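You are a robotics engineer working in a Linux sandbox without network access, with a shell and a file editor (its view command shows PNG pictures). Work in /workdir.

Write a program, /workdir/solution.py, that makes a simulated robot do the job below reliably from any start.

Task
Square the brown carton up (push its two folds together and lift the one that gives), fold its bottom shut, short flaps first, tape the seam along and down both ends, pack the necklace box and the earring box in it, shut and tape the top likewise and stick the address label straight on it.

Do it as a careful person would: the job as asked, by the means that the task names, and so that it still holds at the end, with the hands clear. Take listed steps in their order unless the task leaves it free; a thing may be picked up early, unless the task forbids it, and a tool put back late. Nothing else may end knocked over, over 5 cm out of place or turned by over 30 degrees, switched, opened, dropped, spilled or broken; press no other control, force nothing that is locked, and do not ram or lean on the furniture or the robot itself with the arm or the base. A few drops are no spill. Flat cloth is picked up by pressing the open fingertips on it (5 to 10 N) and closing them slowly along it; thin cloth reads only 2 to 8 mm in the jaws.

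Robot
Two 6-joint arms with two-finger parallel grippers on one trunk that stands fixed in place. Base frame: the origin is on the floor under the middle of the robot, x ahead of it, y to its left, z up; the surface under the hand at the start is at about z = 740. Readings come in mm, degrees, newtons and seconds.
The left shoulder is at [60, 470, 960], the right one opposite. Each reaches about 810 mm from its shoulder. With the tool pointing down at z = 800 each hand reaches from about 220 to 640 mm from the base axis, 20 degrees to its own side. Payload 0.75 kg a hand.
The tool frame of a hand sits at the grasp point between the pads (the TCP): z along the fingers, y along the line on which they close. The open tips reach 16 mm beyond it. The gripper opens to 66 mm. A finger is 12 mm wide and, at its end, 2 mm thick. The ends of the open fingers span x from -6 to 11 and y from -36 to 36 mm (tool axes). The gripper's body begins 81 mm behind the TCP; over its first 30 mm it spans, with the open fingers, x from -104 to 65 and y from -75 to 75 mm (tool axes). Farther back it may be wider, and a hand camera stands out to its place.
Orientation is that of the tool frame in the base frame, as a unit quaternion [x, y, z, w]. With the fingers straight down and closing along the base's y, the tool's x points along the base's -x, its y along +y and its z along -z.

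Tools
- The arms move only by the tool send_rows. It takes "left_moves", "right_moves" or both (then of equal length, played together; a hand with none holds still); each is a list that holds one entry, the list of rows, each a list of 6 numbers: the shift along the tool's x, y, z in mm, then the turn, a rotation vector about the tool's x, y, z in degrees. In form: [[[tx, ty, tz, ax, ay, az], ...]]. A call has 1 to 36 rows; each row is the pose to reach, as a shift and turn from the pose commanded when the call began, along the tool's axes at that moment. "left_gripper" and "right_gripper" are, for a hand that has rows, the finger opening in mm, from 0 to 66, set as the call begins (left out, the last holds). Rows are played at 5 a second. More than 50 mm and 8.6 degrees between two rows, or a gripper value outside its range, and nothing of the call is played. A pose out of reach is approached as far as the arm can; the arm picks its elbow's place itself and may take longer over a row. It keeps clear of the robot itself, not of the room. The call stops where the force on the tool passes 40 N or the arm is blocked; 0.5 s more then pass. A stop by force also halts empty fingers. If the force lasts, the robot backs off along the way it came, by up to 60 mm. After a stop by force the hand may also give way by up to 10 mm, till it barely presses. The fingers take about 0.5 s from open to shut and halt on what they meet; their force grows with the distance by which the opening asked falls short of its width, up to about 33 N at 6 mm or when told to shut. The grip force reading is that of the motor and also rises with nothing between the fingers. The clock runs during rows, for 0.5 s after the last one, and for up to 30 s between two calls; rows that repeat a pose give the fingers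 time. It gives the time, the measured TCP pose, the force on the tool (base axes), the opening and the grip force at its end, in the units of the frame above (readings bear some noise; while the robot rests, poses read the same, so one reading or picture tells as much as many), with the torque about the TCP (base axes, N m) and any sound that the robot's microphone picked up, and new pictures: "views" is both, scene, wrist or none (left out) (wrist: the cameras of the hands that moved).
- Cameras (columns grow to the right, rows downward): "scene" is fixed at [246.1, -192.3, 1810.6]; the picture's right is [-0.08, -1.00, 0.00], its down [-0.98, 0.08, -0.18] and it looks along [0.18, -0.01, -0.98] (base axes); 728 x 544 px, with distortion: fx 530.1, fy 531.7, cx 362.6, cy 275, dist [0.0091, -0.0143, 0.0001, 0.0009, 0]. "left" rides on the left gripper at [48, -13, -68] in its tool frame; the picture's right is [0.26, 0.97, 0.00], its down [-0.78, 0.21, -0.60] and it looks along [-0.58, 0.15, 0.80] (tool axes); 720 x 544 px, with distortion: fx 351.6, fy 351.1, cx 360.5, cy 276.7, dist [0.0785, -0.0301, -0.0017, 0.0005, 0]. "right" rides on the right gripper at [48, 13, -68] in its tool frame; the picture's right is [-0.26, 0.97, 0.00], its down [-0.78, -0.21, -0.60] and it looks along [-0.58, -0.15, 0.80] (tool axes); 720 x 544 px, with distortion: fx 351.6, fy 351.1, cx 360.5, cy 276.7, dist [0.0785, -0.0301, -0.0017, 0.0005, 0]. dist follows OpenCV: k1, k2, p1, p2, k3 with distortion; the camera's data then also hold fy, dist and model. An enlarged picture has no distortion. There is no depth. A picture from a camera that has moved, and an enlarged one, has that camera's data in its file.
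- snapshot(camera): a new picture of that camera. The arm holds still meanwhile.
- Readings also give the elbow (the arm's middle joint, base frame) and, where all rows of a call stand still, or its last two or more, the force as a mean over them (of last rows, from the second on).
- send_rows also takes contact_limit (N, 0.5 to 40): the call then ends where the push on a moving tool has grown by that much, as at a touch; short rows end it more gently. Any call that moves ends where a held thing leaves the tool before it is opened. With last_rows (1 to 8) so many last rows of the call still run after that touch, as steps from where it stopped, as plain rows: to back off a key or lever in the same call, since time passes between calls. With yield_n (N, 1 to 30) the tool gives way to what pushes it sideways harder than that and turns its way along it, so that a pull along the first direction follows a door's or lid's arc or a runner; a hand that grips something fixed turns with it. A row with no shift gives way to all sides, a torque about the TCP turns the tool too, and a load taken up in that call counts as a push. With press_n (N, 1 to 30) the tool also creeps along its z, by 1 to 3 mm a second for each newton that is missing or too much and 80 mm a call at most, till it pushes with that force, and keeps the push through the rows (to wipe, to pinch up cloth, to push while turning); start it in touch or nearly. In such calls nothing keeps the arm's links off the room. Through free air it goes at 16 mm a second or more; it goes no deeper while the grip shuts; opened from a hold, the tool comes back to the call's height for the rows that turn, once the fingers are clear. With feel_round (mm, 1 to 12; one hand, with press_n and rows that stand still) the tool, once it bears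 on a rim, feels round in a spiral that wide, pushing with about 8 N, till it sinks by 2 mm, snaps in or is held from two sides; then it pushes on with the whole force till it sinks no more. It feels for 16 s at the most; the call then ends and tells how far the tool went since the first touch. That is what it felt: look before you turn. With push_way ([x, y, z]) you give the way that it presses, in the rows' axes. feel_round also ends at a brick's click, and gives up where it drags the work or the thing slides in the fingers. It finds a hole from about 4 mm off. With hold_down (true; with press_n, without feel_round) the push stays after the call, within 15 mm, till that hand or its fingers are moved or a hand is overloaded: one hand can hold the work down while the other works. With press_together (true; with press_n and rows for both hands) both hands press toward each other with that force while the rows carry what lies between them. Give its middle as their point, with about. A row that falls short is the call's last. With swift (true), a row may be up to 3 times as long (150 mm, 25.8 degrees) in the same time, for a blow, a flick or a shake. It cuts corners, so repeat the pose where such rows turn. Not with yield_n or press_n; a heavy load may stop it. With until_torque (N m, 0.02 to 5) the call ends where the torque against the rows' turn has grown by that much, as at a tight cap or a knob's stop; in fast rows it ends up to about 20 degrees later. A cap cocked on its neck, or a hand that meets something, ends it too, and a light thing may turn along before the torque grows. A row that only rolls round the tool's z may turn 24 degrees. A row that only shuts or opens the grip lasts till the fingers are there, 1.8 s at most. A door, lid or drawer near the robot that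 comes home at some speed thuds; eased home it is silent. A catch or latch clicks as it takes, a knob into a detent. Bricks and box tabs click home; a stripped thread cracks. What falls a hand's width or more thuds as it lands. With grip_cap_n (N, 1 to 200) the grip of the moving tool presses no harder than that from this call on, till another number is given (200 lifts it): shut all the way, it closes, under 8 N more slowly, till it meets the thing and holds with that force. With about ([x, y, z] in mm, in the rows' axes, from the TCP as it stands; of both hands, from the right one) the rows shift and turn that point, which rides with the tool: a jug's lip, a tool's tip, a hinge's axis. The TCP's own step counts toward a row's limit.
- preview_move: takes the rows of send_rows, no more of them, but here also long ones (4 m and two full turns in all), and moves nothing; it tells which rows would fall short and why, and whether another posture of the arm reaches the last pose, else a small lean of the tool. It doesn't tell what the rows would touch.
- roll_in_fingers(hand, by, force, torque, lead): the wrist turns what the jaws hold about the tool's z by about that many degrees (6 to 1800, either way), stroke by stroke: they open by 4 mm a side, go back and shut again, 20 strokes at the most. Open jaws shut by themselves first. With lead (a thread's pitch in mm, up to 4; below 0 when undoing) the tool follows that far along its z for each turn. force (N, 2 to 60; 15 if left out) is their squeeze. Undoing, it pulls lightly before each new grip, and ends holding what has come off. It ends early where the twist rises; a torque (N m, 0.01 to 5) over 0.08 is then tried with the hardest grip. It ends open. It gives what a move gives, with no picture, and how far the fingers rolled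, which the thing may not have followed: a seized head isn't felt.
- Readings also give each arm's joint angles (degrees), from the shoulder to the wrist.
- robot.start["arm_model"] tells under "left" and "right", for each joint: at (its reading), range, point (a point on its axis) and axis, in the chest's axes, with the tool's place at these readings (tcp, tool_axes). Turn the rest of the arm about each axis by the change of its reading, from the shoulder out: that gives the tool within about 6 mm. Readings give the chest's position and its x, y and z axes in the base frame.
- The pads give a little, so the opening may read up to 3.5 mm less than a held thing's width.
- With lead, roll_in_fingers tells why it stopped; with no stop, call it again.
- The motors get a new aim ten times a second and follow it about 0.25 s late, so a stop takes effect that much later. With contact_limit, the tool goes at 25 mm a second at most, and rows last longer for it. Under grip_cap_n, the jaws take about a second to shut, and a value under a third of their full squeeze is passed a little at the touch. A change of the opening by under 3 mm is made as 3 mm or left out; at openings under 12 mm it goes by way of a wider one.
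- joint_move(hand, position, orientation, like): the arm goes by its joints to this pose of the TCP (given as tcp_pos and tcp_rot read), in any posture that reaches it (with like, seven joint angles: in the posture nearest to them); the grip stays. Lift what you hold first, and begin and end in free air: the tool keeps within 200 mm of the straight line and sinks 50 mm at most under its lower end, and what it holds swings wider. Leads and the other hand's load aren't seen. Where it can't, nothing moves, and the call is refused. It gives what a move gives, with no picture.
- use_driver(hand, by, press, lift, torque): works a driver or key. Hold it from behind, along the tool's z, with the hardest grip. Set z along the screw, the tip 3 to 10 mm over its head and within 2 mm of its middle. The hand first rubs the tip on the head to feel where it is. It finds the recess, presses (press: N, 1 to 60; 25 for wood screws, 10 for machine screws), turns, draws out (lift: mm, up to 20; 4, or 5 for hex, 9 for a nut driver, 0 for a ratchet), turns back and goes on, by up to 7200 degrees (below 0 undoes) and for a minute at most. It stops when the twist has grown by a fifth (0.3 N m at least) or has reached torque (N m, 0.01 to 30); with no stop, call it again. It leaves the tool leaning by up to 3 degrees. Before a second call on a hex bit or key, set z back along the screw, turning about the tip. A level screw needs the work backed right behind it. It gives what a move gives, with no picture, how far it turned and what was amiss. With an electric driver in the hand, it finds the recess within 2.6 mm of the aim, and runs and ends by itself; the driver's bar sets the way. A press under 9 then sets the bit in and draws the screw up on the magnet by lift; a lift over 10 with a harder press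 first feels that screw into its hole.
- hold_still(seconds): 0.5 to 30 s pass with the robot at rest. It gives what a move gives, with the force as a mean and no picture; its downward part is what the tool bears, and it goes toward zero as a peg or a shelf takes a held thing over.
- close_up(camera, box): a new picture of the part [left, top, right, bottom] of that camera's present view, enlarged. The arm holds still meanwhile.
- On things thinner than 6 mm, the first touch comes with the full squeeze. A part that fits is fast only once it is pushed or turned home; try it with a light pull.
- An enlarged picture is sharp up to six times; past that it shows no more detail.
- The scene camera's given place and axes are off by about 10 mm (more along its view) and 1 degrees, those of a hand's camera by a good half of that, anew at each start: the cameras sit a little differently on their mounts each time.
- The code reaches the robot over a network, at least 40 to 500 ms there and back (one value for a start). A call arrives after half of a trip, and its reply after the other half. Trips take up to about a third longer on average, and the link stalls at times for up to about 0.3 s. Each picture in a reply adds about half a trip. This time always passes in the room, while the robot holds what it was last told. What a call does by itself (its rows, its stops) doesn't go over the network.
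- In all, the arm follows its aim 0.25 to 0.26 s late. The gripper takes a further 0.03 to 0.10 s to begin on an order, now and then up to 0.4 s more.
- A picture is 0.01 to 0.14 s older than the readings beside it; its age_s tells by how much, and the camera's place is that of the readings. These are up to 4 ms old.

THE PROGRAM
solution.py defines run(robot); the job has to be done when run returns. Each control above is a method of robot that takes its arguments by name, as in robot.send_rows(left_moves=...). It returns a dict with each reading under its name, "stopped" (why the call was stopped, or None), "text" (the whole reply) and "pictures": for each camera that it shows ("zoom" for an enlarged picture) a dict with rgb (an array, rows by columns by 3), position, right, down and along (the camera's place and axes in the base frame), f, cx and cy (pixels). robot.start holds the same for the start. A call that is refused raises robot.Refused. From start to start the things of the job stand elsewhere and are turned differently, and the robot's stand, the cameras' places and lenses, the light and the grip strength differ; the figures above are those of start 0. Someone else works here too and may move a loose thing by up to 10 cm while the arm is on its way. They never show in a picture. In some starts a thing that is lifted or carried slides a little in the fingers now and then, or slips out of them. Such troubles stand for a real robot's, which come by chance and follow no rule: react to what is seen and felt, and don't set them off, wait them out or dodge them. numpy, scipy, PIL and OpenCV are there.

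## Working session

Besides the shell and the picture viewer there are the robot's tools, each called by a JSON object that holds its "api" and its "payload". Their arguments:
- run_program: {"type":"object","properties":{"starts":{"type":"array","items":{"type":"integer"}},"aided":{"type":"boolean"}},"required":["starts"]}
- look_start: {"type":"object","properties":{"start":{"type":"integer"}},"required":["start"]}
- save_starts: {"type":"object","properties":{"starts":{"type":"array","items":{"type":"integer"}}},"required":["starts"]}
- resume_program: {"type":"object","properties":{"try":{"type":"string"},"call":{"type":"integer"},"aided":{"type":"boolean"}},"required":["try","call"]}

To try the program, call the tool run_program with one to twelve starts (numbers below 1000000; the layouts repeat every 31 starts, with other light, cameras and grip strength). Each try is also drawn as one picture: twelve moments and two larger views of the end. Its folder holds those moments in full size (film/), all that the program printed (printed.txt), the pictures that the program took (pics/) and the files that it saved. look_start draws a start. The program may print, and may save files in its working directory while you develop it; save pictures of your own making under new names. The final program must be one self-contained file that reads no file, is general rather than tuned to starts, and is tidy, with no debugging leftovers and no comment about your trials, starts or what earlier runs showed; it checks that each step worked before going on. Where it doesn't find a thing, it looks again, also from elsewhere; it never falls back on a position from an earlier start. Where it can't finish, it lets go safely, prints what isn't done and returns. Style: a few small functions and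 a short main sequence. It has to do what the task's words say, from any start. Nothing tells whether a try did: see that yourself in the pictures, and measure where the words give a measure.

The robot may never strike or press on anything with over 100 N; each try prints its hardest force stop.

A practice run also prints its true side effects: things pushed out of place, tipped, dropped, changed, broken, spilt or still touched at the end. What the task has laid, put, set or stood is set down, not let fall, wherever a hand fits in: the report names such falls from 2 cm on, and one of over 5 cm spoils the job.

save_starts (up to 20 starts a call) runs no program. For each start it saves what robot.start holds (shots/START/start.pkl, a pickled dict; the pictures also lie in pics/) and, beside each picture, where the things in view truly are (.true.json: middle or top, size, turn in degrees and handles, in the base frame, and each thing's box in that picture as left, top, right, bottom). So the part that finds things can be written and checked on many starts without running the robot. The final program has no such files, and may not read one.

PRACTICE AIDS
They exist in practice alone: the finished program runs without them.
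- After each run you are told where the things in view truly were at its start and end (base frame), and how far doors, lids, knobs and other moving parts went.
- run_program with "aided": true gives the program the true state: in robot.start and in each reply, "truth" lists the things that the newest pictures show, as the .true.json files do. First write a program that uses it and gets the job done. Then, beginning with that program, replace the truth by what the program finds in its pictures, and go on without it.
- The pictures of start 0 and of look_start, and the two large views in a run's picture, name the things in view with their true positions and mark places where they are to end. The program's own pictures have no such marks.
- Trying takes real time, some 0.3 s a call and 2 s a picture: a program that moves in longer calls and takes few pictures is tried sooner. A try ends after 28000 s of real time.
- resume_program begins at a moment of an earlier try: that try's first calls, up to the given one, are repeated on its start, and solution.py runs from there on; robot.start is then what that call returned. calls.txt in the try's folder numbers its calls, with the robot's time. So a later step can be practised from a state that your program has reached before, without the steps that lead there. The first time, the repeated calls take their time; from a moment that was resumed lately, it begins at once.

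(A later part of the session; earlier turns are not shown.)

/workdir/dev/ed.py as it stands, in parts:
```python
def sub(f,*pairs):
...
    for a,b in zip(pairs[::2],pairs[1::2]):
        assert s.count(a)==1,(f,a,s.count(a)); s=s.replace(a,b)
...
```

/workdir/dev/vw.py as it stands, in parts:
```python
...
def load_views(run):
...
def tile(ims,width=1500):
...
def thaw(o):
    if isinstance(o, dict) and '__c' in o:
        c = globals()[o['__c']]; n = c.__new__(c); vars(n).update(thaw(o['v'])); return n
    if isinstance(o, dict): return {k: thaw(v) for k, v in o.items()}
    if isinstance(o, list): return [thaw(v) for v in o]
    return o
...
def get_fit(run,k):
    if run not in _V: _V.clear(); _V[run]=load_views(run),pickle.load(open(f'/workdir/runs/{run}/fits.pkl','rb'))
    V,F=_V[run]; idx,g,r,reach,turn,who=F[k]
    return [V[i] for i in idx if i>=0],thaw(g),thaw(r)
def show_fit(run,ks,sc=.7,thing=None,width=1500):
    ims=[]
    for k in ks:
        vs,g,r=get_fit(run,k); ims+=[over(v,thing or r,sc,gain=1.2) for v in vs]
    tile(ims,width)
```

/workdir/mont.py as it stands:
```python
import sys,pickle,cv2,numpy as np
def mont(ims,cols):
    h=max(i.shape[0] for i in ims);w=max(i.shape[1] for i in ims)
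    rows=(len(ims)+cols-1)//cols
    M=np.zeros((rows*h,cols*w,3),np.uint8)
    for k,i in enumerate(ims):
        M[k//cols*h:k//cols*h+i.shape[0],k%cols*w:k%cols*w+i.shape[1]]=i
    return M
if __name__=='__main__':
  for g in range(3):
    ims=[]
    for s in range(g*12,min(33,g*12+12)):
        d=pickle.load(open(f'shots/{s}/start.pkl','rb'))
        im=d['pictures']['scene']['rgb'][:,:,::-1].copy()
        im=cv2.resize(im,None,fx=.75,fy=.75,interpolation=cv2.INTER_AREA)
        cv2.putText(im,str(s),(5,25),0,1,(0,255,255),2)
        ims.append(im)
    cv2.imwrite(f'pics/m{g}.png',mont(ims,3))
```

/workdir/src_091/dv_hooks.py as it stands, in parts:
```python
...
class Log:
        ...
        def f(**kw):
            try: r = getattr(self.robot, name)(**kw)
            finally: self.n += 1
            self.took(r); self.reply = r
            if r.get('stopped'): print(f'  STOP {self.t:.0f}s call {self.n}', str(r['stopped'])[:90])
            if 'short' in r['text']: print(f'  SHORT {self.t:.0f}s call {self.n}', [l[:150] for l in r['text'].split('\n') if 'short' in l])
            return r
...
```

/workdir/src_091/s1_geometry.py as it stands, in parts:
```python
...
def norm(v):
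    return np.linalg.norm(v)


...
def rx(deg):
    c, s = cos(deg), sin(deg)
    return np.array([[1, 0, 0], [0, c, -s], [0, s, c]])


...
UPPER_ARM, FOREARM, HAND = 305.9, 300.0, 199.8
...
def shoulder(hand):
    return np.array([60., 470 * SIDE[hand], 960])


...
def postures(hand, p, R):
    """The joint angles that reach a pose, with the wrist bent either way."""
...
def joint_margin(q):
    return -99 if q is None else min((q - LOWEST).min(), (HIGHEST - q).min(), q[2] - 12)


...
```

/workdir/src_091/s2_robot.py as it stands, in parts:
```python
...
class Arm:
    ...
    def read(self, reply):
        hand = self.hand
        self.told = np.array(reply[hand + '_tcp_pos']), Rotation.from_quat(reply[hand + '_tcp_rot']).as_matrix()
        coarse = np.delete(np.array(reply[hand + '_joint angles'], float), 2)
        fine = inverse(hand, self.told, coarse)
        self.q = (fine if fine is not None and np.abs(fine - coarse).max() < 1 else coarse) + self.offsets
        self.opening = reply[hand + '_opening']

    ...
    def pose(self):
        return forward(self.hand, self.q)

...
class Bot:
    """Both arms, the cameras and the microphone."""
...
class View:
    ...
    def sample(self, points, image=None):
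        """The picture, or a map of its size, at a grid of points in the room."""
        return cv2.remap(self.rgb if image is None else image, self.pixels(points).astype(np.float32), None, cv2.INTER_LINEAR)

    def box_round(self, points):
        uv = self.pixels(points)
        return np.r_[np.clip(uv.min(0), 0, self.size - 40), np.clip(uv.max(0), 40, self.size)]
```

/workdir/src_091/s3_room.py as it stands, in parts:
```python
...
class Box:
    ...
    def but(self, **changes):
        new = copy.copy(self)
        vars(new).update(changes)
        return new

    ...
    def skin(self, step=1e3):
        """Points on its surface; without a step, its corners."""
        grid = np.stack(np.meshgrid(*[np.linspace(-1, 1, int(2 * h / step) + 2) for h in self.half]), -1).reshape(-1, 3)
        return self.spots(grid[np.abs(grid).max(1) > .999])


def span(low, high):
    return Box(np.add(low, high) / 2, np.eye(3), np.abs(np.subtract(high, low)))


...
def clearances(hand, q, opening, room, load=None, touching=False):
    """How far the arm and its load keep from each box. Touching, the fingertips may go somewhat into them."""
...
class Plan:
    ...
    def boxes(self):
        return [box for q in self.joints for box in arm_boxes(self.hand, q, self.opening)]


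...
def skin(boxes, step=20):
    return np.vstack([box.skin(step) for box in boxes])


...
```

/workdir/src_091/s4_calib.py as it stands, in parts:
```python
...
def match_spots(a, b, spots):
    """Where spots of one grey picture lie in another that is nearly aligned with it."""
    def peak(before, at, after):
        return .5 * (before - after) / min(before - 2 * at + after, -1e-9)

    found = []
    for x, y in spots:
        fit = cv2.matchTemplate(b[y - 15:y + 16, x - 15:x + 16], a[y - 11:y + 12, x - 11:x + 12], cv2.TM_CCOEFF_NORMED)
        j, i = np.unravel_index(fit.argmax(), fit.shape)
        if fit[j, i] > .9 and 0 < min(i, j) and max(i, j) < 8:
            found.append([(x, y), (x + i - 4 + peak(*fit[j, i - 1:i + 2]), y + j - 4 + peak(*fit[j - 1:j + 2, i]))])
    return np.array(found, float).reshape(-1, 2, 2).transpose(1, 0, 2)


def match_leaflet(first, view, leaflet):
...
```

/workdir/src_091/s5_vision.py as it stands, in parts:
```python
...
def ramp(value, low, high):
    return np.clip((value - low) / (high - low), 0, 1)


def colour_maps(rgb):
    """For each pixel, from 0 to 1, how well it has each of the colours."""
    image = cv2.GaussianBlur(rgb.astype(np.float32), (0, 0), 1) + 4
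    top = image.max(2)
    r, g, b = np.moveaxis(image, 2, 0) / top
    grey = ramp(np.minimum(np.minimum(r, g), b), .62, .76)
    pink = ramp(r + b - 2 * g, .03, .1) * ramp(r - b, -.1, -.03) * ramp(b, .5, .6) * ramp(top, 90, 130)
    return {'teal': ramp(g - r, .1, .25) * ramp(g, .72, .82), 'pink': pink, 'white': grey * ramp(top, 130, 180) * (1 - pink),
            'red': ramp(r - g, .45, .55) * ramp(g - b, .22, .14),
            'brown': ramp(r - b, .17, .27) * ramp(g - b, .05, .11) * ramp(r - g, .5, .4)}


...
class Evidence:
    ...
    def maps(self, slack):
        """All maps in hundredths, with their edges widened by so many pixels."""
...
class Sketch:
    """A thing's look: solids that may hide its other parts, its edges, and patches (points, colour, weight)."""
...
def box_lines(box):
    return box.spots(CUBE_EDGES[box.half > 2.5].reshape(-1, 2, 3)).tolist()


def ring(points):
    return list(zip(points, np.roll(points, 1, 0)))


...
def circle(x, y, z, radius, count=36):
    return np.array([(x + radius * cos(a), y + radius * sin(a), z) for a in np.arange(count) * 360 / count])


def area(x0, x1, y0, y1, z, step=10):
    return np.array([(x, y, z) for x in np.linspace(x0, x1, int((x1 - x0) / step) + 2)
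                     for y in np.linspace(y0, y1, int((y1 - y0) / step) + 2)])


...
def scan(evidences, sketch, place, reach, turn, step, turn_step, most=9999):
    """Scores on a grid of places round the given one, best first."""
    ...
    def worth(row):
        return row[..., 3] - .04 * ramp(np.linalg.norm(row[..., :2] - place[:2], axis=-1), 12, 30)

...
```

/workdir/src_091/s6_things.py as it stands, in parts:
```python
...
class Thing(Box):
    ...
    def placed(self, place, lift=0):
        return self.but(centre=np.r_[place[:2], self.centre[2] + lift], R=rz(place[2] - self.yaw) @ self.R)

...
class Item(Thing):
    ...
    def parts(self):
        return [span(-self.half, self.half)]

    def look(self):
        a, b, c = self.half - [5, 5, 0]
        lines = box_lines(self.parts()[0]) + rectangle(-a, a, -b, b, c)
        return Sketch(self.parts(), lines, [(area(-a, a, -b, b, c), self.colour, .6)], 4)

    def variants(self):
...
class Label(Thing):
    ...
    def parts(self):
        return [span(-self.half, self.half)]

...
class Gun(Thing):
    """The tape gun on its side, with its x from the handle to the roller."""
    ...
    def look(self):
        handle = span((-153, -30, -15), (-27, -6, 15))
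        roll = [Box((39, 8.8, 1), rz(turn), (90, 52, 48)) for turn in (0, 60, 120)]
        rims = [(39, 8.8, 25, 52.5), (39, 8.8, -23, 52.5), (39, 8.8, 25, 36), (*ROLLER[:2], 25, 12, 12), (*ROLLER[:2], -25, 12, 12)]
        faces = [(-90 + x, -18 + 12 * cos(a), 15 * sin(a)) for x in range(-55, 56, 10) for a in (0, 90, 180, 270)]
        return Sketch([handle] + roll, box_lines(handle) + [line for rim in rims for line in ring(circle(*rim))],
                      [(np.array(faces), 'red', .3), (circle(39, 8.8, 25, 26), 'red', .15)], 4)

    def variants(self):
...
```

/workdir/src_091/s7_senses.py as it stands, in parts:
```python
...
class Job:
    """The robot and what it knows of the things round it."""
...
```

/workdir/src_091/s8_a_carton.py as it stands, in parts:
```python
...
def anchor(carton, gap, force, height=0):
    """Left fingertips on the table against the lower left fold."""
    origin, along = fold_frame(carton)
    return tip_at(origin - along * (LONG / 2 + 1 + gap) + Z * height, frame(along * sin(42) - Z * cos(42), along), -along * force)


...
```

```bash
cd /workdir && W=190 ./lg 091_start4 570 760 | grep -v " roll " | cut -c1-190 | head -48; echo; W=200 ./lg 091_start12 60 330 | grep -E " sq |square_up|SQUARE|drag_flat|TROUBLE" | head -30
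```

```text
573 F75 l<tape_far_half [400 -46 -53] q0.70 s1.9 ls err [-0.5 5.7 0.2] yaw 0.2 flaps [90,92,90,92]/[90,90,90,90]
573 TAPE_NEAR_HALF
578 seat [1.5 0 15.5] turn 5 q0.70 s2 err in gun [-5 11 4.7] truth -34 89 [879,1195] F76
581 F77 e<tape_near_half [401 -47 -53] q0.70 s1.3 ls err [0.2 4.1 0.2] yaw 0.4 shear 91.5/87.8 flaps [90,92,90,92]/[90,90,90,90]
591 F78 tape_near_half<shut_and_tape [400 -46 -52] q0.69 s0.4 ls err [1.3 2 0.2] yaw 0.5 shear 94.5/87.8 flaps [90,92,90,92]/[90,90,90,90]
591 TROUBLE Lost('the is not seen') ['shut_top:2175','shut_and_tape:2151','tape_near_half:2000','_logged_measure:2352','measure:1241']
594 views 259 {'brown carton': ([458,1,792],-53,90),'red tape gun': ([305,82,1024],117,88)}
594 RECOVER
603 F79 recover [398 -42 -53] q0.70 s1.9 ls err [-0.2 5 0.2] yaw 0.4 shear 91.5/None flaps [90,92,90,92]/[90,90,90,90]
603 PUT_GUN_DOWN
612 F80 l<release_gun tape g [432 -504 6] q0.72 s1 ls no truth
612 BARE_ENDS
613 taped None [48 0 52.2] False view 266
614 taped None [-48 0 52.2] False view 267
614 TAPE_FAR_HALF
614 HOLD_FLAPS
618 F81 e<hold_flaps [398 -43 -52] q0.68 s2.5 rls err [0.2 3.9 0.2] yaw 1.1 shear 91.5/87.8 flaps [90,92,90,92]/[90,90,90,90]
623 F82 l<hold_flaps [399 -43 -53] q0.67 s2.2 rls err [0.5 3.9 0.2] yaw 0.4 shear 91.5/87.8 flaps [90,92,90,87]/[90,90,90,90]
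623 DRAG_GUN
626 F83 e<drag_gun tape g [432 -506 8] q0.73 s1.7 rs err [1.8 4.2 2.3]
640 seat [5.3 -0 15 ] turn 4.7 q0.66 s1.2 err in gun [4.9 5.3 3.1] truth 118 87 [869,1202] F84
650 F85 l<tape_far_half [399 -43 -53] q0.66 s1.9 ls err [1.5 4 0.2] yaw 0.4 shear 91.5/None flaps [90,92,90,87]/[90,90,90,90]
650 TAPE_NEAR_HALF
656 seat [-0.6 -0 18.5] turn 8.1 q0.62 s2.1 err in gun [-4 11.3 2.6] truth -26 88 [881,1198] F86
659 F87 e<tape_near_half [399 -42 -52] q0.64 s1.3 ls err [0.7 4.4 0.2] yaw 0.6 shear 91.5/87.8 flaps [90,92,90,87]/[90,90,90,90]
671 F88 tape_near_half<shut_and_tape [396 -41 -52] q0.67 s0.3 ls err [0.2 2.4 0.2] yaw 0.9 shear 93/87.8 flaps [90,92,90,87]/[90,90,90,90]
671 TROUBLE Lost('the is not seen') ['shut_top:2175','shut_and_tape:2151','tape_near_half:2000','_logged_measure:2352','measure:1241']
674 views 287 {'brown carton': ([456,5,792],-53,90),'red tape gun': ([301,88,1025],126,90)}
674 RECOVER
683 F89 recover [398 -41 -53] q0.65 s1.9 ls err [2.1 2.8 0.2] yaw 0.4 flaps [90,92,90,92]/[90,90,90,90]
683 PUT_GUN_DOWN
688 TROUBLE Dropped('stopped in row 4 (right hand): the held thing left the tool') ['recover:2237','put_down:2223','put_gun_down:1884','go:311','follow:2428','follow:308','play:288']
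691 views 292 {'brown carton': ([456,5,792],-53,90),'necklace box': ([422,-18,762],36,0),'red tape gun': ([571,-481,769],99,0)}

102 F15 e<drag_flat [467 -197 -118] q0.39 s1 rls err [-0.4 0.3 -0.3] yaw -1 tilt 0 shear 2/2 flaps [0,0,0,0]/[0,0,0,0]
112 F16 l<drag_flat [462 -256 -89] q0.39 s2.3 rls err [-2.1 -1.5 -0.2] yaw -0.5 tilt 0 flaps [0,0,0,0]/[-,-,-,-]
112 SQUARE_UP
118 F17 e<square_up [462 -256 -90] q0.39 s2 rls err [-1.9 -0.7 -0.1] yaw -0.6 tilt 0 shear 2/2 flaps [0,0,0,0]/[0,0,0,0]
125 sq 2 [465,-174,742] le[-5.5 -12.9 9 ] re[-1.7 13.2 1.6]
127 sq 2 [465,-174,742] le[-4.2 -10.3 7.2] re[-0.8 6.2 -1.5]
129 sq 2 [465,-174,742] le[-4.2 -9.5 5.7] re[0.1 2.7 -0.7]
131 sq 2 [465,-174,742] le[-4.3 -9.3 5.3] re[1.3 1 -3.7]
134 sq 2 [465,-173,742] le[0.1 1.4 -0.7] re[-1.5 -6.3 -8.1]
137 sq 2 [465,-173,742] le[-0.1 2.1 1 ] re[0.9 -0.1 -4.4]
147 F19 l<square_up [462 -249 -91] q0.39 s2.3 rlsrls err [-2 -1.5 -0.2] yaw 0 tilt 0 flaps [0,0,0,0]/[-,-,-,-]
147 SQUARE_UP
153 F20 e<square_up [462 -249 -91] q0.38 s2 rls err [-2 -0.7 -0.1] yaw 0 tilt 0 shear 2/2 flaps [0,0,0,0]/[0,0,0,0]
160 sq 2 [465,-172,742] le[-6.7 -13.4 7.3] re[-4.3 12.7 1.6]
162 sq 2 [465,-172,742] le[-3.6 -10.5 6.5] re[-1.4 5 -0 ]
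164 sq 2 [465,-172,742] le[-3.8 -9.2 4.5] re[-1 1.1 1.5]
166 sq 2 [465,-172,742] le[-4 -8.9 4 ] re[-0.1 -0.9 -2.8]
169 sq 2 [465,-171,742] le[-0.8 3.7 -0.7] re[-2.7 -8.4 -6.3]
172 sq 2 [465,-171,742] le[-0.7 4.2 1.1] re[-0.3 -1.4 -4.5]
182 F22 l<square_up [461 -247 -91] q0.38 s2.3 rlsrls err [-2.1 -1.4 -0.2] yaw -0.2 tilt 0 flaps [0,0,0,0]/[-,-,-,-]
182 SQUARE_UP
188 F23 e<square_up [462 -248 -91] q0.37 s2 rls err [-1.8 -1.7 -0.1] yaw -0.2 tilt 0 shear 2/2 flaps [0,0,0,0]/[0,0,0,0]
195 sq 2 [466,-171,742] le[-7.9 -13.8 8.5] re[-2.1 13.2 1 ]
197 sq 2 [466,-171,742] le[-2.4 -9.9 7.5] re[-0.3 5.9 -0.2]
199 sq 2 [466,-171,742] le[-2.8 -9 5.9] re[0.7 3.8 1.5]
201 sq 2 [466,-171,742] le[-3.2 -8.8 5.4] re[1.3 2.2 -1.3]
204 sq 2 [466,-170,742] le[-0.9 2.1 0.3] re[-2.5 -6.4 -7 ]
207 sq 2 [466,-170,742] le[-0.9 2.7 1.9] re[3.3 -0.2 -4.5]
217 F25 l<square_up [462 -247 -91] q0.38 s2.3 rlsrls err [-3.1 -1.6 -0.2] yaw -0.1 tilt 0 flaps [0,0,0,0]/[-,-,-,-]
217 TROUBLE Trouble('square up did not work') ['square_carton:2137']
```

```bash
cd /workdir && for s in 1 13 15 22 27 4 7; do echo "# $s"; W=120 ./lg 091_start$s 0 330 | grep -E " sq |TROUBLE.*square" | head -8 | sed -e 's/^[0-9]* sq//' | tr '\n' ';' | cut -c1-480; echo; done; cat > /tmp/a.py <<'E'
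exec(open('/workdir/dev/vw.py').read())
V=load_views('091_start12')
ims=[]
vs=[v for v in V if 115<v.call<=119]
for v in vs: ims.append(cv2.resize(v.rgb[...,::-1],None,fx=.66,fy=.66))
for v in [v for v in V if v.call in (125,129,134)]:
    b=v.box_round(np.array([[300,-500,740],[620,50,740]])).astype(int); ims.append(cv2.resize(v.rgb[b[1]:b[3],b[0]:b[2],::-1],None,fx=1.6,fy=1.6))
tile(ims,1500)
E
python3 /tmp/a.py
```

```text
# 1
 15.8 [470,-134,742] le[3.9 -1.3 2.6] re[-1.5 1.3 2.2]; 40.6 [471,-135,742] le[3.6 -1.8 2.3] re[-0.3 0.4 0.9]; 92.3 [469,-138,743] le[1 -3.6 1.4] re[-0.6 1.2 0.2]; 92.1 [469,-138,742] le[0.6 -3.8 1.1] re[0.3 1 0.2]; 135 [472,-134,742] le[1.1 0.7 0.1] re[4.3 -7.4 10.1]; 111.9 [470,-140,742] le[0.7 1.4 1.6] re[1.3 -1.1 -1.4];

# 13
 2 [428,-161,751] le[4.9 -2 3.5] re[-3.4 -4 -1.5]; 39.8 [429,-161,742] le[5.6 -2.3 3.5] re[-0.6 -1.6 0.4]; 92.1 [430,-163,743] le[5.7 -2.5 3.6] re[0.4 0.2 1.6]; 92.1 [430,-163,743] le[5.7 -2.6 3.7] re[0.6 0.1 1 ]; 135 [432,-160,742] le[-0.3 1 -1.9] re[4.2 -8.4 11.1]; 113.8 [428,-169,742] le[-0.6 1.7 -0.7] re[-0.3 0.6 -1.7];

# 15
 12.9 [452,-126,744] le[3.5 -1.5 1.8] re[0.3 -0.6 1.9]; 41.2 [453,-128,743] le[3.7 -2.3 1.6] re[1.9 -0.5 1.9]; 91.9 [449,-131,744] le[-0.6 -3.9 0.3] re[2.4 0.2 2.1]; 92 [450,-131,743] le[-1.1 -4 -0.1] re[2.4 -0.5 -0.6]; 135 [453,-125,742] le[-2.2 2.6 -0.9] re[3.2 -7.9 9.3]; 112.1 [451,-131,742] le[-2.4 3.6 0.5] re[0.4 -0.2 -2 ];

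# 22
 2 [462,-113,752] le[7.5 -2.3 3.3] re[2 -3.5 0.7]; 2 [465,-108,770] le[9.2 -0.6 3.2] re[7.3 -19.2 2.9]; 2 [468,-111,752] le[4.7 -1.6 3.3] re[0.4 -2.9 0.8]; 2 [473,-104,769] le[9.7 2.3 3 ] re[6.3 -16.8 2.4]; 92.5 [468,-114,743] le[3 -3.3 3.3] re[-0.1 1.2 3.5]; 92.4 [468,-114,743] le[3 -3.4 3.3] re[0.1 1 3.1]; 135 [474,-111,742] le[-0.5 1.4 -0.3] re[4.8 -8.4 13.5]; 114.8 [469,-123,742] le[-0.7 1.9 1.5] re[-0.3 0.1 -0.9];

# 27
 15.9 [419,-71,742] le[5.7 -2.1 2 ] re[1.6 -2.8 3.2]; 41.8 [420,-72,742] le[6.3 -2.3 1.5] re[2.4 -1.8 3.6]; 92.5 [419,-75,744] le[5.5 -3 1 ] re[1.2 0.3 2.9]; 93 [420,-75,743] le[5 -3.5 1 ] re[1.2 -0.3 -0 ]; 135 [422,-67,742] le[2.2 0.7 -0.3] re[5.6 -7.7 9.9]; 112.1 [420,-74,742] le[1.9 1.4 0.6] re[0.5 -1 -1.7];

# 4
 2 [466,-179,752] le[4 -1.5 3.7] re[0 -3.5 2.1]; 40.8 [467,-180,742] le[4.5 -1.3 3.5] re[0.7 -1.3 1.3]; 92.1 [466,-182,743] le[3.4 -2.2 3.5] re[0.8 1 2.4]; 91.8 [467,-182,743] le[3.5 -2.2 3.4] re[1.7 0.4 1.9]; 135 [467,-180,742] le[-1.1 1.6 -1 ] re[5 -9.3 12.5]; 113.1 [465,-186,742] le[-1.1 2.2 1.4] re[1.2 -0.1 -0.2];

# 7
 2.5 [473,-139,752] le[1.4 0.4 0.4] re[0.7 -3 1.4]; 41.1 [473,-141,742] le[1.4 -0.2 0.3] re[1.3 -0.4 1.7]; 91.4 [473,-143,743] le[1.4 -0.7 0.3] re[0.8 -0.9 0.4]; 91.5 [473,-143,743] le[1.4 -0.7 0.2] re[1.2 -1.3 -0.9]; 135 [477,-138,742] le[-2.2 3 -1.5] re[4.3 -7.3 10 ]; 112 [473,-145,742] le[-2.7 3.5 -0.2] re[0.3 -0.7 -1.5];
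```

View /workdir/pics/a.png

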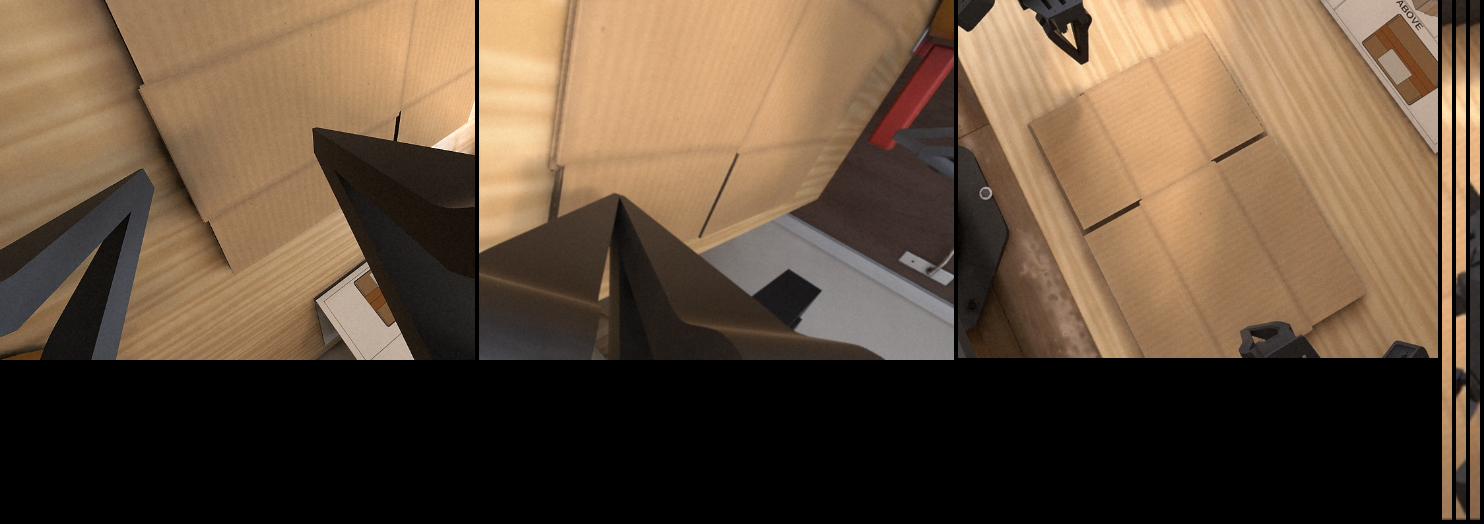

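```bash
cd /workdir && W=150 ./lg 091_start8 0 175 "xxx" | cut -c1-130 | head -40; cat > dev/cp.py <<'E'
exec(open('/workdir/dev/vw.py').read())
def load_job(run,call):
    cps=pickle.load(open(f'/workdir/runs/{run}/cps.pkl','rb')); k=max(k for k in cps if k<=call); step,name,j,b=cps[k]
    job=Job.__new__(Job); vars(job).update(thaw(j)); job.bot=Bot.__new__(Bot); vars(job.bot).update(thaw(b)); job.bot.left,job.bot.right=job.bot.arms.values()
    print('checkpoint',k,name); return job
def why(hand,pose,opening,job,*without):
    for q in postures(hand,*pose[:2]):
        out={n:round(clearances(hand,q,opening,t.boxes(),None,True).min()) for n,t in job.things.items() if n not in without}
        print(q.round(),'margin',round(joint_margin(q)),out,'fixed',clearances(hand,q,opening,job.fixed,None,True).round())
    if not postures(hand,*pose[:2]): print('out of reach', norm(pose[0]-pose[1][:,2]*HAND-shoulder(hand)))
E
cat > /tmp/a.py <<'E'
exec(open('/workdir/dev/cp.py').read())
job=load_job('091_start8',170); c=job.carton; print(job.squaring_place,c.place,job.front,job.left_edge)
for p in (anchor(c,20,0,50),anchor(c,9,0)): why('left',p,0,job,'carton')
E
python3 /tmp/a.py
```

```text
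0 == 0 find the things
42 F1 search<survey label [473 123 -24] q0.79 s2.7 rls err [-4.4 1.7 0.1]
47 F3 search<survey tape g [482 -464 1] q0.70 s1.9 ls no truth
53 F5 search<survey neckla [290 44 85] q0.87 s2.2 rls err [-3.4 -0.2 0.1]
59 F7 search<survey earrin [379 52 95] q0.85 s2.4 rls err [-4.2 3.2 -0.3]
65 F9 search<survey [421 -210 -93] q0.54 s2.4 rls err [-3.6 0.1 -0.2] yaw -0.2 tilt 0 flaps [0,0,0,0]/[-,-,-,-]
65 edges 241 256
65 == 1 make room
65 DRAG_GUN
65 plan drag_gun r 26 (1,0)
69 F10 e<drag_gun tape g [485 -463 2] q0.71 s2.7 rls err [-1.4 0.8 0.4]
80 F11 l<release_gun tape g [488 -671 1] q0.75 s1.9 ls no truth
80 PICK_ITEM earring box
80 plan pick_item l -4 (0,16)
84 F12 e<pick_item earrin [379 53 95] q0.88 s1.8 rls err [-4.2 4 -0.3]
90 F13 pick_item<clear_the_way earrin [379 51 95] q0.85 s1.3 rls err [-4.2 1.8 -0.3]
93 SET_ITEM_DOWN
93 plan set_item_down l 18 ()
105 F14 l<set_item_down earrin [359 216 0] q0.86 s2 rs err [-4.8 5.4 0 ]
105 PICK_ITEM necklace box
105 plan pick_item l 20 (180,16)
109 F15 e<pick_item neckla [290 46 85] q0.89 s1.7 rls err [-3.4 2 0.1]
116 F16 pick_item<clear_the_way neckla [290 46 85] q0.89 s1.8 rls err [-3.1 2.3 0.2]
119 SET_ITEM_DOWN
119 plan set_item_down l 8 ()
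130 F17 l<set_item_down neckla [261 145 -90] q0.82 s2 rs err [-4.3 -2.9 0.9]
130 == 2 square the up
130 DRAG_FLAT
130 DRAG_FLAT
130 plan drag_flat l 4 (-150,30,60,90)
130 plan drag_flat r 24 (110,-30,90,-90)
135 F18 e<drag_flat [421 -209 -93] q0.55 s1.4 rls err [-3.6 0.7 -0.3] yaw -0.2 tilt 0 shear 2/2 flaps [0,0,0,0]/[-,0,0,0]
145 F19 l<drag_flat [445 -269 -91] q0.56 s2.3 rls err [-2.8 0.8 -0.2] yaw -0 tilt 0 flaps [0,0,0,0]/[-,-,-,-]
145 DRAG_FLAT
145 plan drag_flat l -6 (-150,100,50,-90)
145 plan drag_flat r 24 (110,-30,90,-90)
150 F20 e<drag_flat [445 -269 -91] q0.54 s1.5 rls err [-2.7 1.3 -0.3] yaw -0.2 tilt 0 shear 2/2 flaps [0,0,0,0]/[-,0,0,0]
160 F21 l<drag_flat [465 -319 -90] q0.55 s2.3 rls err [-2.6 1 -0.2] yaw 0.2 tilt 0 flaps [0,0,0,0]/[-,-,-,-]
160 SQUARE_UP
160 TROUBLE NoWay('the left hand has no room to work') ['square_carton:2137','square_up:1572','engage:1284','planner:1570','_logge
checkpoint 163 recover
[ 465. -320.  -90.] [ 464.6 -319.   -89.8] 241 256
[  50.   62.   46.   38.   43. -152.] margin 8 {'label feeder': 47, 'tape gun': 510, 'earring box': 183, 'necklace box': 144} fixed [112.  67. 250. 202. 125.]
[  50.   62.   46. -142.  -43.   28.] margin 8 {'label feeder': 47, 'tape gun': 510, 'earring box': 183, 'necklace box': 144} fixed [112.  67. 250. 202. 125.]
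[  51.   71.   38.   39.   42. -152.] margin -1 {'label feeder': 55, 'tape gun': 495, 'earring box': 147, 'necklace box': 119} fixed [ 97.  17. 250. 186. 109.]
[  51.   71.   38. -141.  -42.   28.] margin -1 {'label feeder': 55, 'tape gun': 495, 'earring box': 147, 'necklace box': 119} fixed [ 97.  17. 250. 186. 109.]
```

```bash
cd /workdir && W=170 ./lg 091_start3 60 330 | cut -c1-170 | head -30; cat > /tmp/a.py <<'E'
exec(open('/workdir/dev/vw.py').read())
F=pickle.load(open('/workdir/runs/091_start3/fits.pkl','rb'))
ks=[k for k,f in enumerate(F) if f[2]['__c']=='Gun'][-4:]
print(ks)
show_fit('091_start3',[ks[0],ks[-1]],.6)
E
python3 /tmp/a.py
```

```text
64 F9 search<survey [494 -192 -69] q0.48 s2.6 rls err [4.6 -2.7 -0.2] yaw -0.7 tilt 0 flaps [0,0,0,0]/[-,-,-,-]
64 edges 244 253
64 == 1 make room
64 DRAG_GUN
68 F10 e<drag_gun tape g [469 -510 30] q0.72 s2.3 rls err [-2.4 -3.7 -0.4]
79 F11 l<release_gun tape g [494 -669 1] q0.78 s1 l no truth
79 PICK_ITEM necklace box
83 F12 e<pick_item neckla [418 77 -25] q0.90 s2.4 rls err [3.1 -0.6 -0.8]
88 F13 pick_item<clear_the_way neckla [416 76 -24] q0.90 s2 rls err [0.8 -2.1 -0 ]
91 SET_ITEM_DOWN
102 F14 l<set_item_down neckla [465 200 -45] q0.91 s2 rs err [3.4 0.8 -0.5]
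102 FLIP_GUN
102 DRAG_GUN
105 F15 e<drag_gun tape g [497 -670 1] q0.72 s1.9 rl err [-0.8 -3.8 -0.4]
116 F16 l<release_gun tape g [467 -466 32] q0.70 s1.6 ls no truth
116 DRAG_GUN
120 F17 e<drag_gun tape g [468 -464 31] q0.67 s2.4 rls err [-1.8 -4.4 -0.7]
137 F18 l<release_gun tape g [487 -488 24] q0.43 s1.4 ls no truth
137 FLIPPED -1
137 FLIP_GUN
137 DRAG_GUN
141 F19 e<drag_gun tape g [489 -494 32] q0.31 s2.2 rls err [-1.6 -7.6 0 ] tilt 176
141 TROUBLE Lost('the tape gun is not seen') ['room_and_flip:2437','put_gun_back:2179','flip_gun:1855','bring_gun:1850','move_gun:1846','drag_gun:1827','engage:1288','_lo
144 views 68 {'brown carton': ([463,-115,742],-69,0),'necklace box': ([462,199,755],-135,0),'earring box': ([337,200,757],-150,0),'red tape gun': ([491,-486,767],32,176)}
144 RECOVER
152 F20 recover [490 -189 -70] q0.50 s2.6 rls err [0.6 -3.5 -0.2] yaw -0.6 tilt 0 flaps [0,0,0,0]/[-,-,-,-]
154 F21 recover tape g [487 -487 24] q0.42 s1.4 ls no truth
156 F22 recover neckla [465 200 -45] q0.92 s2 rs err [3.4 0.8 -0.5]
158 F23 recover earrin [341 200 -60] q0.60 s1.9 rs err [3.5 -0.1 0.2]
158 FLIP_GUN
[21, 24, 26, 29]
```

View /workdir/pics/a.png

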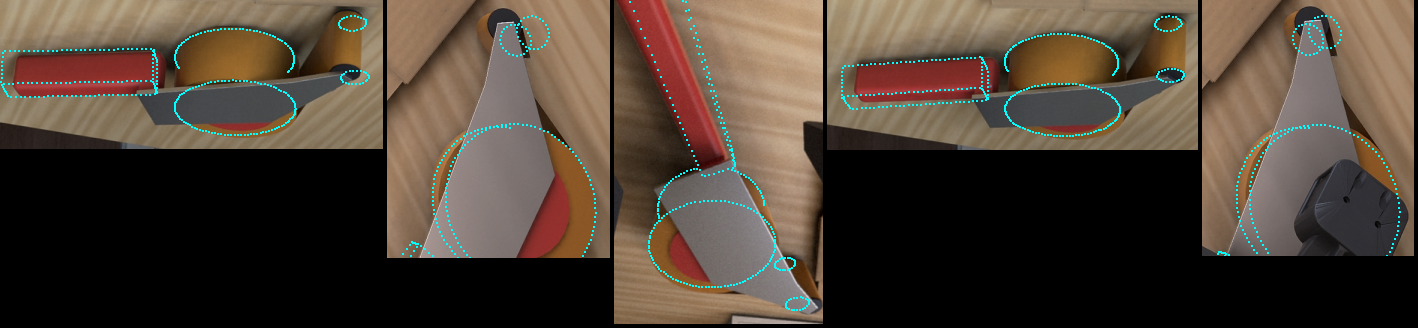

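```bash
cd /workdir && cat > /tmp/a.py <<'E'
exec(open('/workdir/dev/vw.py').read())
vs,g,r=get_fit('091_start3',19)
G=Gun().but(R=rx(180)).placed((490,-490,32))
ims=[]
xs,ys=np.meshgrid(np.arange(-170,170,.33),np.arange(-75,75,.33))
for v in vs:
    if v.camera=='left': continue
    P=G.centre+np.dstack([xs,ys,np.full_like(xs,-28)])@G.R.T
    im=np.ascontiguousarray(v.sample(P)[...,::-1])
    for x in range(-160,170,20): cv2.line(im,(int((x+170)/.33),0),(int((x+170)/.33),455),(255,255,0) if x else (0,255,255),1); cv2.putText(im,str(x),(int((x+170)/.33)+2,12),0,.4,(255,255,255),1)
    for y in range(-60,70,20): cv2.line(im,(0,int((y+75)/.33)),(1030,int((y+75)/.33)),(255,255,0) if y else (0,255,255),1); cv2.putText(im,str(y),(2,int((y+75)/.33)-2),0,.4,(255,255,255),1)
    ims.append(im)
tile(ims,1100)
E
python3 /tmp/a.py
```

```text
(no output)
```

View /workdir/pics/a.png

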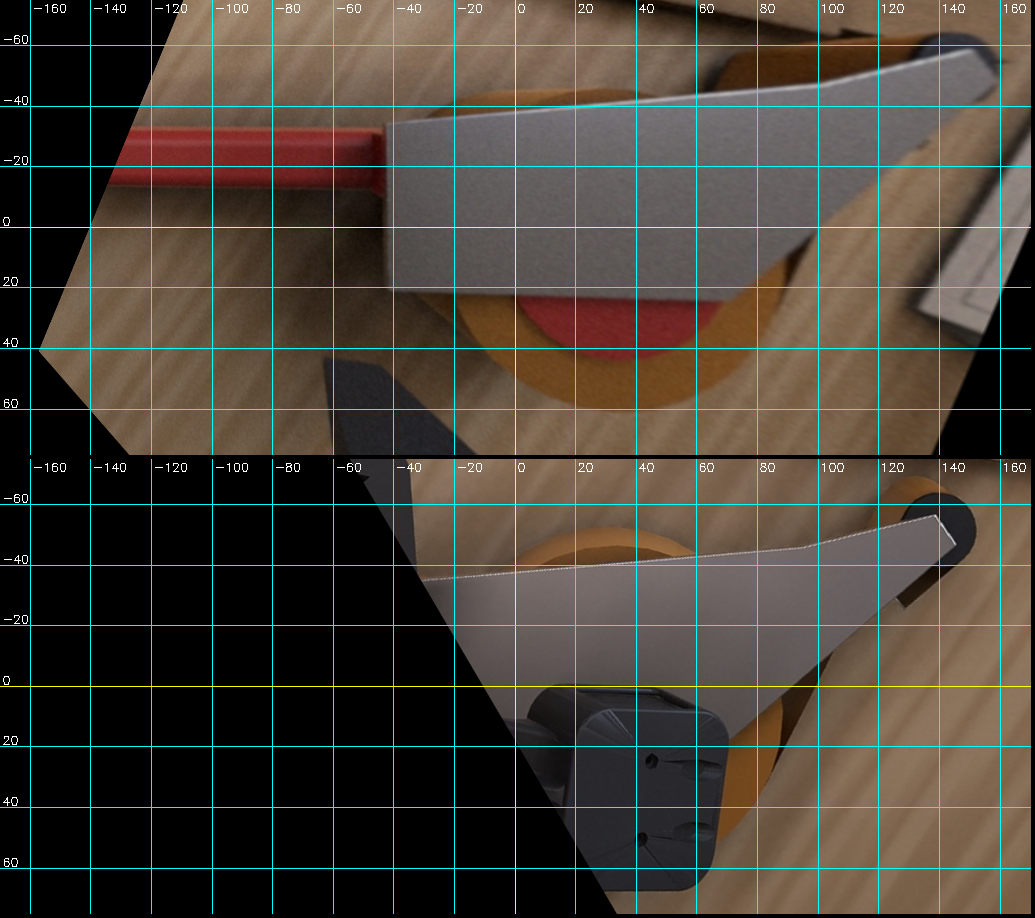

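```bash
cd /workdir && sed -n 1880,1886p runs/091_start4/solution.py | cut -c1-170; sed -n 683,690p runs/091_start4/calls.txt | cut -c1-200; W=190 ./lg 091_start7 505 600 | cut -c1-170 | head -24; cat runs/091_start4/printed.txt | tail -5 | cut -c1-250
```

```text
    bot, gun = job.bot, Gun().placed(job.raising_place)
    bot.go('right', hanging(gun), gun_way(gun, 62, 66, 40), speed=15, turn=3)
    bot.go('right', gun_way(gun, 62, 66), speed=6)
    bot.right.held, job.things['tape gun'] = None, gun
    bot.go('right', *(gun_way(gun, *step) for step in ((50, 72), (38, 66), (26, 45), (13, 20), (0, 0))), speed=10, turn=4)
    bot.go('right', *(gun_way(step, 0, 0) for step in blend(gun, job.gun_rest.place)[1:]), speed=12, turn=4)
    release_gun(job, job.gun_rest)
683 1962.7 s close_up
684 1973.8 s send_rows
685 1976.1 s send_rows
686 1978.4 s send_rows
687 1979.6 s joint_move
688 1980.7 s joint_move
689 1981.2 s snapshot
690 1981.9 s snapshot
512 F64 l<move_by_flap [395 -41 -50] q0.74 s2.8 rls err [-4.8 0.2 0.2] yaw 0 flaps [0,0,0,0]/[-,-,0,0]
512 SPREAD_LONG_FLAPS
517 F65 e<spread_long_flaps [396 -41 -51] q0.69 s1.1 rls err [-3.9 -0.7 0.2] yaw -0.9 shear 93/87.9 flaps [0,0,0,0]/[0,1,0,0]
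525 F66 l<spread_long_flaps [388 -46 -51] q0.74 s2.9 rls err [-3.4 2 0.2] yaw -0 flaps [0,-15,0,-15]/[-,-,0,-15]
525 PICK_ITEM necklace box
529 F67 e<pick_item neckla [290 193 0] q0.83 s1.9 rls err [-4 -0.4 0 ]
535 F68 pick_item<pack_item neckla [290 192 0] q0.81 s1.6 rls err [-4.4 -0.8 0.3]
541 TROUBLE Dropped('stopped in row 5 (left hand): the held thing left the tool') ['pack_boxes:2170','pack_item:1478','engage:1287','travel:585','swing:321','play:288']
544 views 218 {'brown carton': ([449,3,792],-51,90),'necklace box': ([290,191,755],-85,0),'earring box': ([341,282,757],-69,0)}
544 RECOVER
552 F69 recover [389 -47 -51] q0.73 s2.9 rls err [-2.8 1.4 0.2] yaw -0.3 flaps [0,-15,0,-15]/[-,-,0,-15]
554 F70 recover tape g [451 -559 7] q0.71 s1.3 ls no truth
557 F71 is_packed<is_packed [388 -47 -50] q0.75 s2.9 rls err [-3.5 0.6 0.2] yaw 0.7 shear 91.5/None flaps [0,-18,0,-15]/[-,-,0,-15]
560 packed necklace box False (array([-245.5,76.8,-37.2]),np.float64(55.30972994150622),0)
562 F72 recover neckla [286 191 5] q0.96 s1.6 rs err [-4 0.1 0 ]
565 F73 is_packed<is_packed [388 -47 -50] q0.75 s2.9 rls err [-3.5 0.2 0.2] yaw 0.7 shear 91.5/None flaps [0,-18,0,-15]/[-,-,0,-15]
568 packed earring box False (array([-283.2,174.7,-35.2]),np.float64(71.25193284646468),0)
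570 F74 recover earrin [337 282 21] q0.81 s1.9 rs err [-3.5 -0.4 -0.4]
570 PICK_ITEM necklace box
574 F75 e<pick_item neckla [286 192 5] q0.95 s2.1 rls err [-3.6 0.5 0 ]
578 F76 pick_item<pack_item neckla [288 192 5] q0.91 s1.8 rls err [-2.4 0.5 0 ]
587 F77 e<pack_item [387 -48 -51] q0.74 s1.6 rls err [-4.4 -0.3 0.2] yaw -0.1 shear 91.5/87.9 flaps [0,-18,0,-15]/[0,-16,0,-15]
596 F78 is_packed<is_packed [388 -48 -50] q0.74 s2.9 rls err [-3.4 -0.3 0.2] yaw 0.6 shear 91.5/None flaps [0,-18,0,-15]/[-,-,0,-15]
599 packed necklace box True (array([1 ,38.5,-29.2]),np.float64(0.3675270365478127),0)
Trying again: the carton is not seen.
  STOP 1978s call 686 stopped in row 4 (right hand): the held thing left the tool; the commanded pose is now the
  call 688 ['go', 'follow', 'follow', 'play']
FAILED 6 fold and tape the top Dropped('stopped in row 4 (right hand): the held thing left the tool')
calls 691 robot s 1981 real s 4531 cpu 439 MB 302
```

View /workdir/runs/091_start13/film.png

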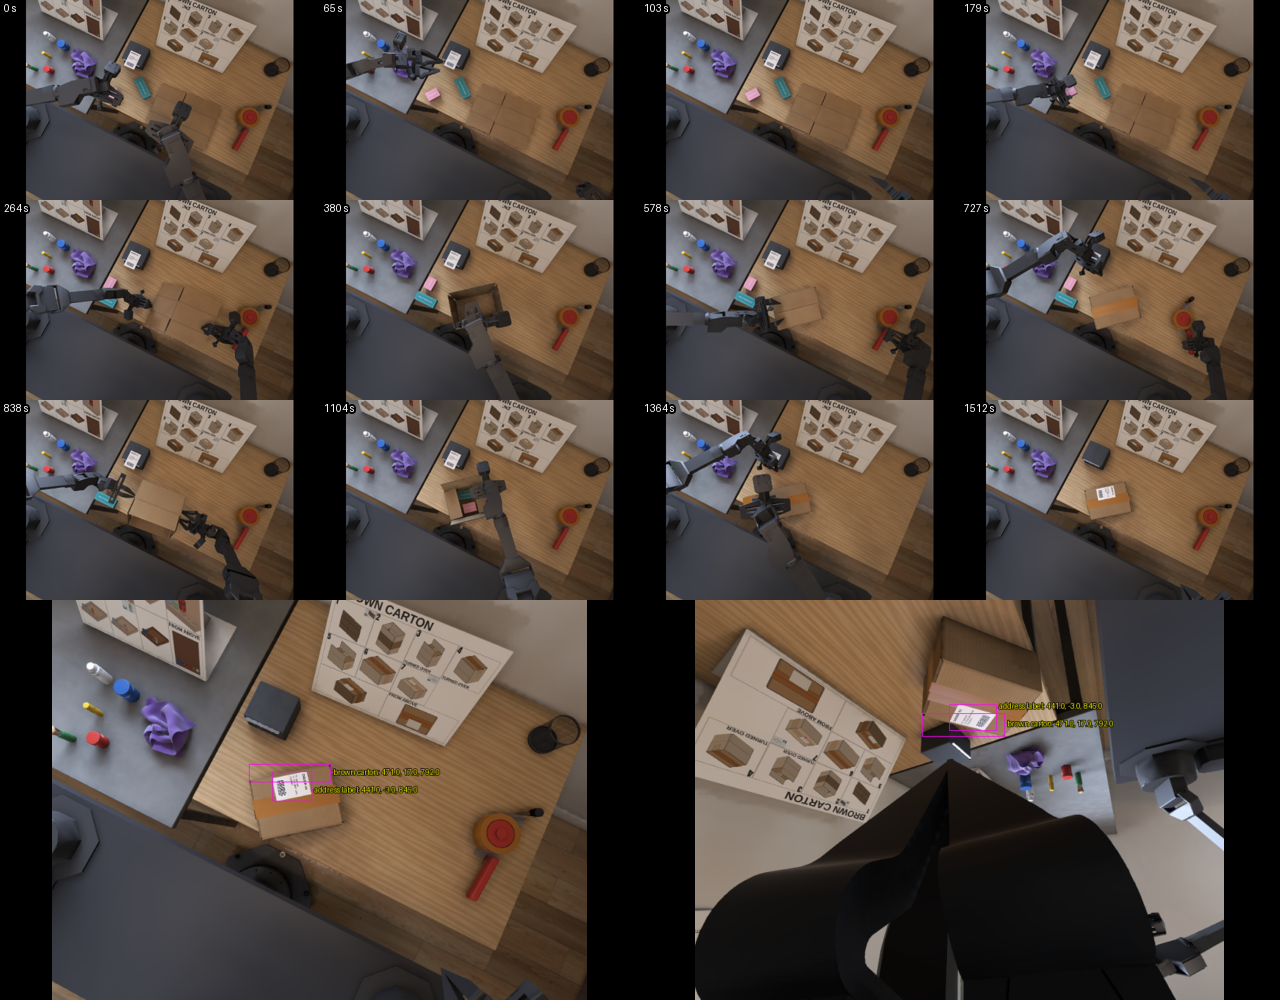

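```bash
cd /workdir && cat dev/ed.py && cat > /tmp/e.py <<'E'
exec(open('dev/ed.py').read())
# vision
sub('s5_vision', """    return {'teal': ramp(g - r, .1, .25) * ramp(g, .72, .82), 'pink': pink, 'white': grey * ramp(top, 130, 180) * (1 - pink),
            'red': ramp(r - g, .45, .55) * ramp(g - b, .22, .14),
            'brown': ramp(r - b, .17, .27) * ramp(g - b, .05, .11) * ramp(r - g, .5, .4)}
""", """    maps = {'teal': ramp(g - r, .1, .25) * ramp(g, .72, .82), 'pink': pink, 'white': grey * ramp(top, 130, 180) * (1 - pink),
            'red': ramp(r - g, .45, .55) * ramp(g - b, .22, .14),
            'brown': ramp(r - b, .17, .27) * ramp(g - b, .05, .11) * ramp(r - g, .5, .4)}
    bleached = .6 * ramp(image.min(2), 235, 250)
    return {colour: np.maximum(share, bleached) for colour, share in maps.items()}
""",
"""    found = []
    while len(rows) and len(found) < 4:
        best = rows[worth(rows).argmax()]
        rows = rows[np.abs(rows[:, :3] - best[:3]) @ [1, 1, 1 / per_mm] > 3 * step]
        for half, fine in ((step, step / 3.5), (step / 3.4, .4)):
            best = scan(evidences, sketch, best[:3], (half, half), min(turn, half * per_mm), fine, fine * per_mm)[0]
        found.append(best)
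    return max(found, key=worth)[:3]
""", """    found = [np.array(place, float)]
    while len(rows) and len(found) < 5:
        found.append(rows[worth(rows).argmax()])
        rows = rows[np.abs(rows[:, :3] - found[-1][:3]) @ [1, 1, 1 / per_mm] > 3 * step]
    for half, fine in ((step, step / 3.5), (step / 3.4, .4)):
        found = [scan(evidences, sketch, row[:3], (half, half), min(turn, half * per_mm), fine, fine * per_mm)[0] for row in found]
    return max(found, key=worth)[:3]
""")
sub('s6_things', """        return Sketch(self.parts(), lines, [(area(-a, a, -b, b, c), self.colour, .6)], 4)
""", """        sides = span(-self.half * [1, 1, .5], self.half * [1, 1, .5]).skin(14)
        sides = sides[(np.abs(sides) > self.half - .1).sum(1) == 1]
        return Sketch(self.parts(), lines, [(area(-a, a, -b, b, c), self.colour, .6), (sides, self.colour, .4)], 4)
""",
"""        return Sketch([handle] + roll, box_lines(handle) + [line for rim in rims for line in ring(circle(*rim))],
                      [(np.array(faces), 'red', .3), (circle(39, 8.8, 25, 26), 'red', .15)], 4)
""", """        plate = [(x, y, -28) for x, y in ((-36, -32), (98, -43), (141, -53), (147, -43), (70, 26), (-36, 22))]
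        return Sketch([handle, span((-36, -36, -28), (76, 22, -26))] + roll,
                      box_lines(handle) + ring(plate) + [line for rim in rims for line in ring(circle(*rim))],
                      [(np.array(faces), 'red', .3), (np.vstack([circle(39, 8.8, z, 26) for z in (25, -23)]), 'red', .3)], 4)
""")
E
python3 /tmp/e.py; cat dev/ev.py
```

```text
def sub(f,*pairs):
    s=open('/workdir/src/'+f.removesuffix('.py')+'.py').read()
    for a,b in zip(pairs[::2],pairs[1::2]):
        assert s.count(a)==1,(f,a,s.count(a)); s=s.replace(a,b)
    open('/workdir/src/'+f.removesuffix('.py')+'.py','w').write(s)
def cut(f,a,b,new):
    s=open('/workdir/src/'+f.removesuffix('.py')+'.py').read(); i=s.index(a); j=s.index(b,i) if b else len(s); open('/workdir/src/'+f.removesuffix('.py')+'.py','w').write(s[:i]+new+s[j:])
# python3 dev/ev.py RUN [name filter] : refit logged fits with the current code; prints spread and outliers
import sys,time
exec(open('/workdir/dev/vw.py').read())
src=open('/workdir/src/dv_run.py').read(); exec(src[src.index('TNAME ='):src.index('def callers')])
import re
def err(s): return np.array(s[s.index('[')+1:s.index(']')].split(),float) if s.startswith('err [') else None
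for run in sys.argv[2:]:
    get_fit(run,0); F=_V[run][1]; want=sys.argv[1]; rows=[]; t0=time.time()
    for k,f in enumerate(F):
        vs,g,r=get_fit(run,k)
        if want not in r.name or f[5]==['seat'] or not all(v.zoom for v in vs): continue
        if k+1<len(F) and F[k+1][5]==f[5] and F[k+1][0][0]==f[0][-1]+1 and vs[-1].call+3>=_V[run][0][F[k+1][0][-1]].call: continue
        if r.name=='carton': g=[x.folded((0,2),90) if x.shut else x for x in g]
        E=[Evidence(v) for v in vs]; th=best_fit(E,g,f[3],f[4]); T=all_truth(vs)
        a,b=err(versus(r,T)),err(versus(th,T)); new=versus(th,T)
        if a is not None: rows.append((k,a,b,judge(E,th.sketch(),th.place)[0],new,[c for c in f[5] if 'measure' not in c][:2],th,T))
    A,B=(np.array([r[i][:2] for r in rows]) for i in (1,2)); m=np.median(B,0); Q=np.array([r[3] for r in rows])
    print(run,len(rows),'shift',m,'rms old %.1f new %.1f'%tuple(np.sqrt(((x-m)**2).sum(1).mean()) for x in (A,B)),'q min %.2f med %.2f'%(Q.min(),np.median(Q)),'%.1fs each'%((time.time()-t0)/len(rows)))
    for k,a,b,q,new,who,th,T in rows:
        bad=norm(b[:2]-m)>4 or q<.4
        if th.name=='carton':
            s=T.get('left wall',{}).get('now'); bad|=s is not None and abs(s-th.shear)>2.6
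            for x,y in zip(*[re.findall(r'-?\d+|-',p) for p in new.split('flaps')[1].split('/')]): bad|=y!='-' and abs(int(x)-int(y))>14
        if bad: print('  ',k,who[0][0]+'<'+who[-1][:10],'q%.2f'%q,(b[:2]-m).round(),new[new.index(']')+1:].replace(', ',',').replace('tilt ','t').replace('shear ','s').replace('flaps ',''))
```

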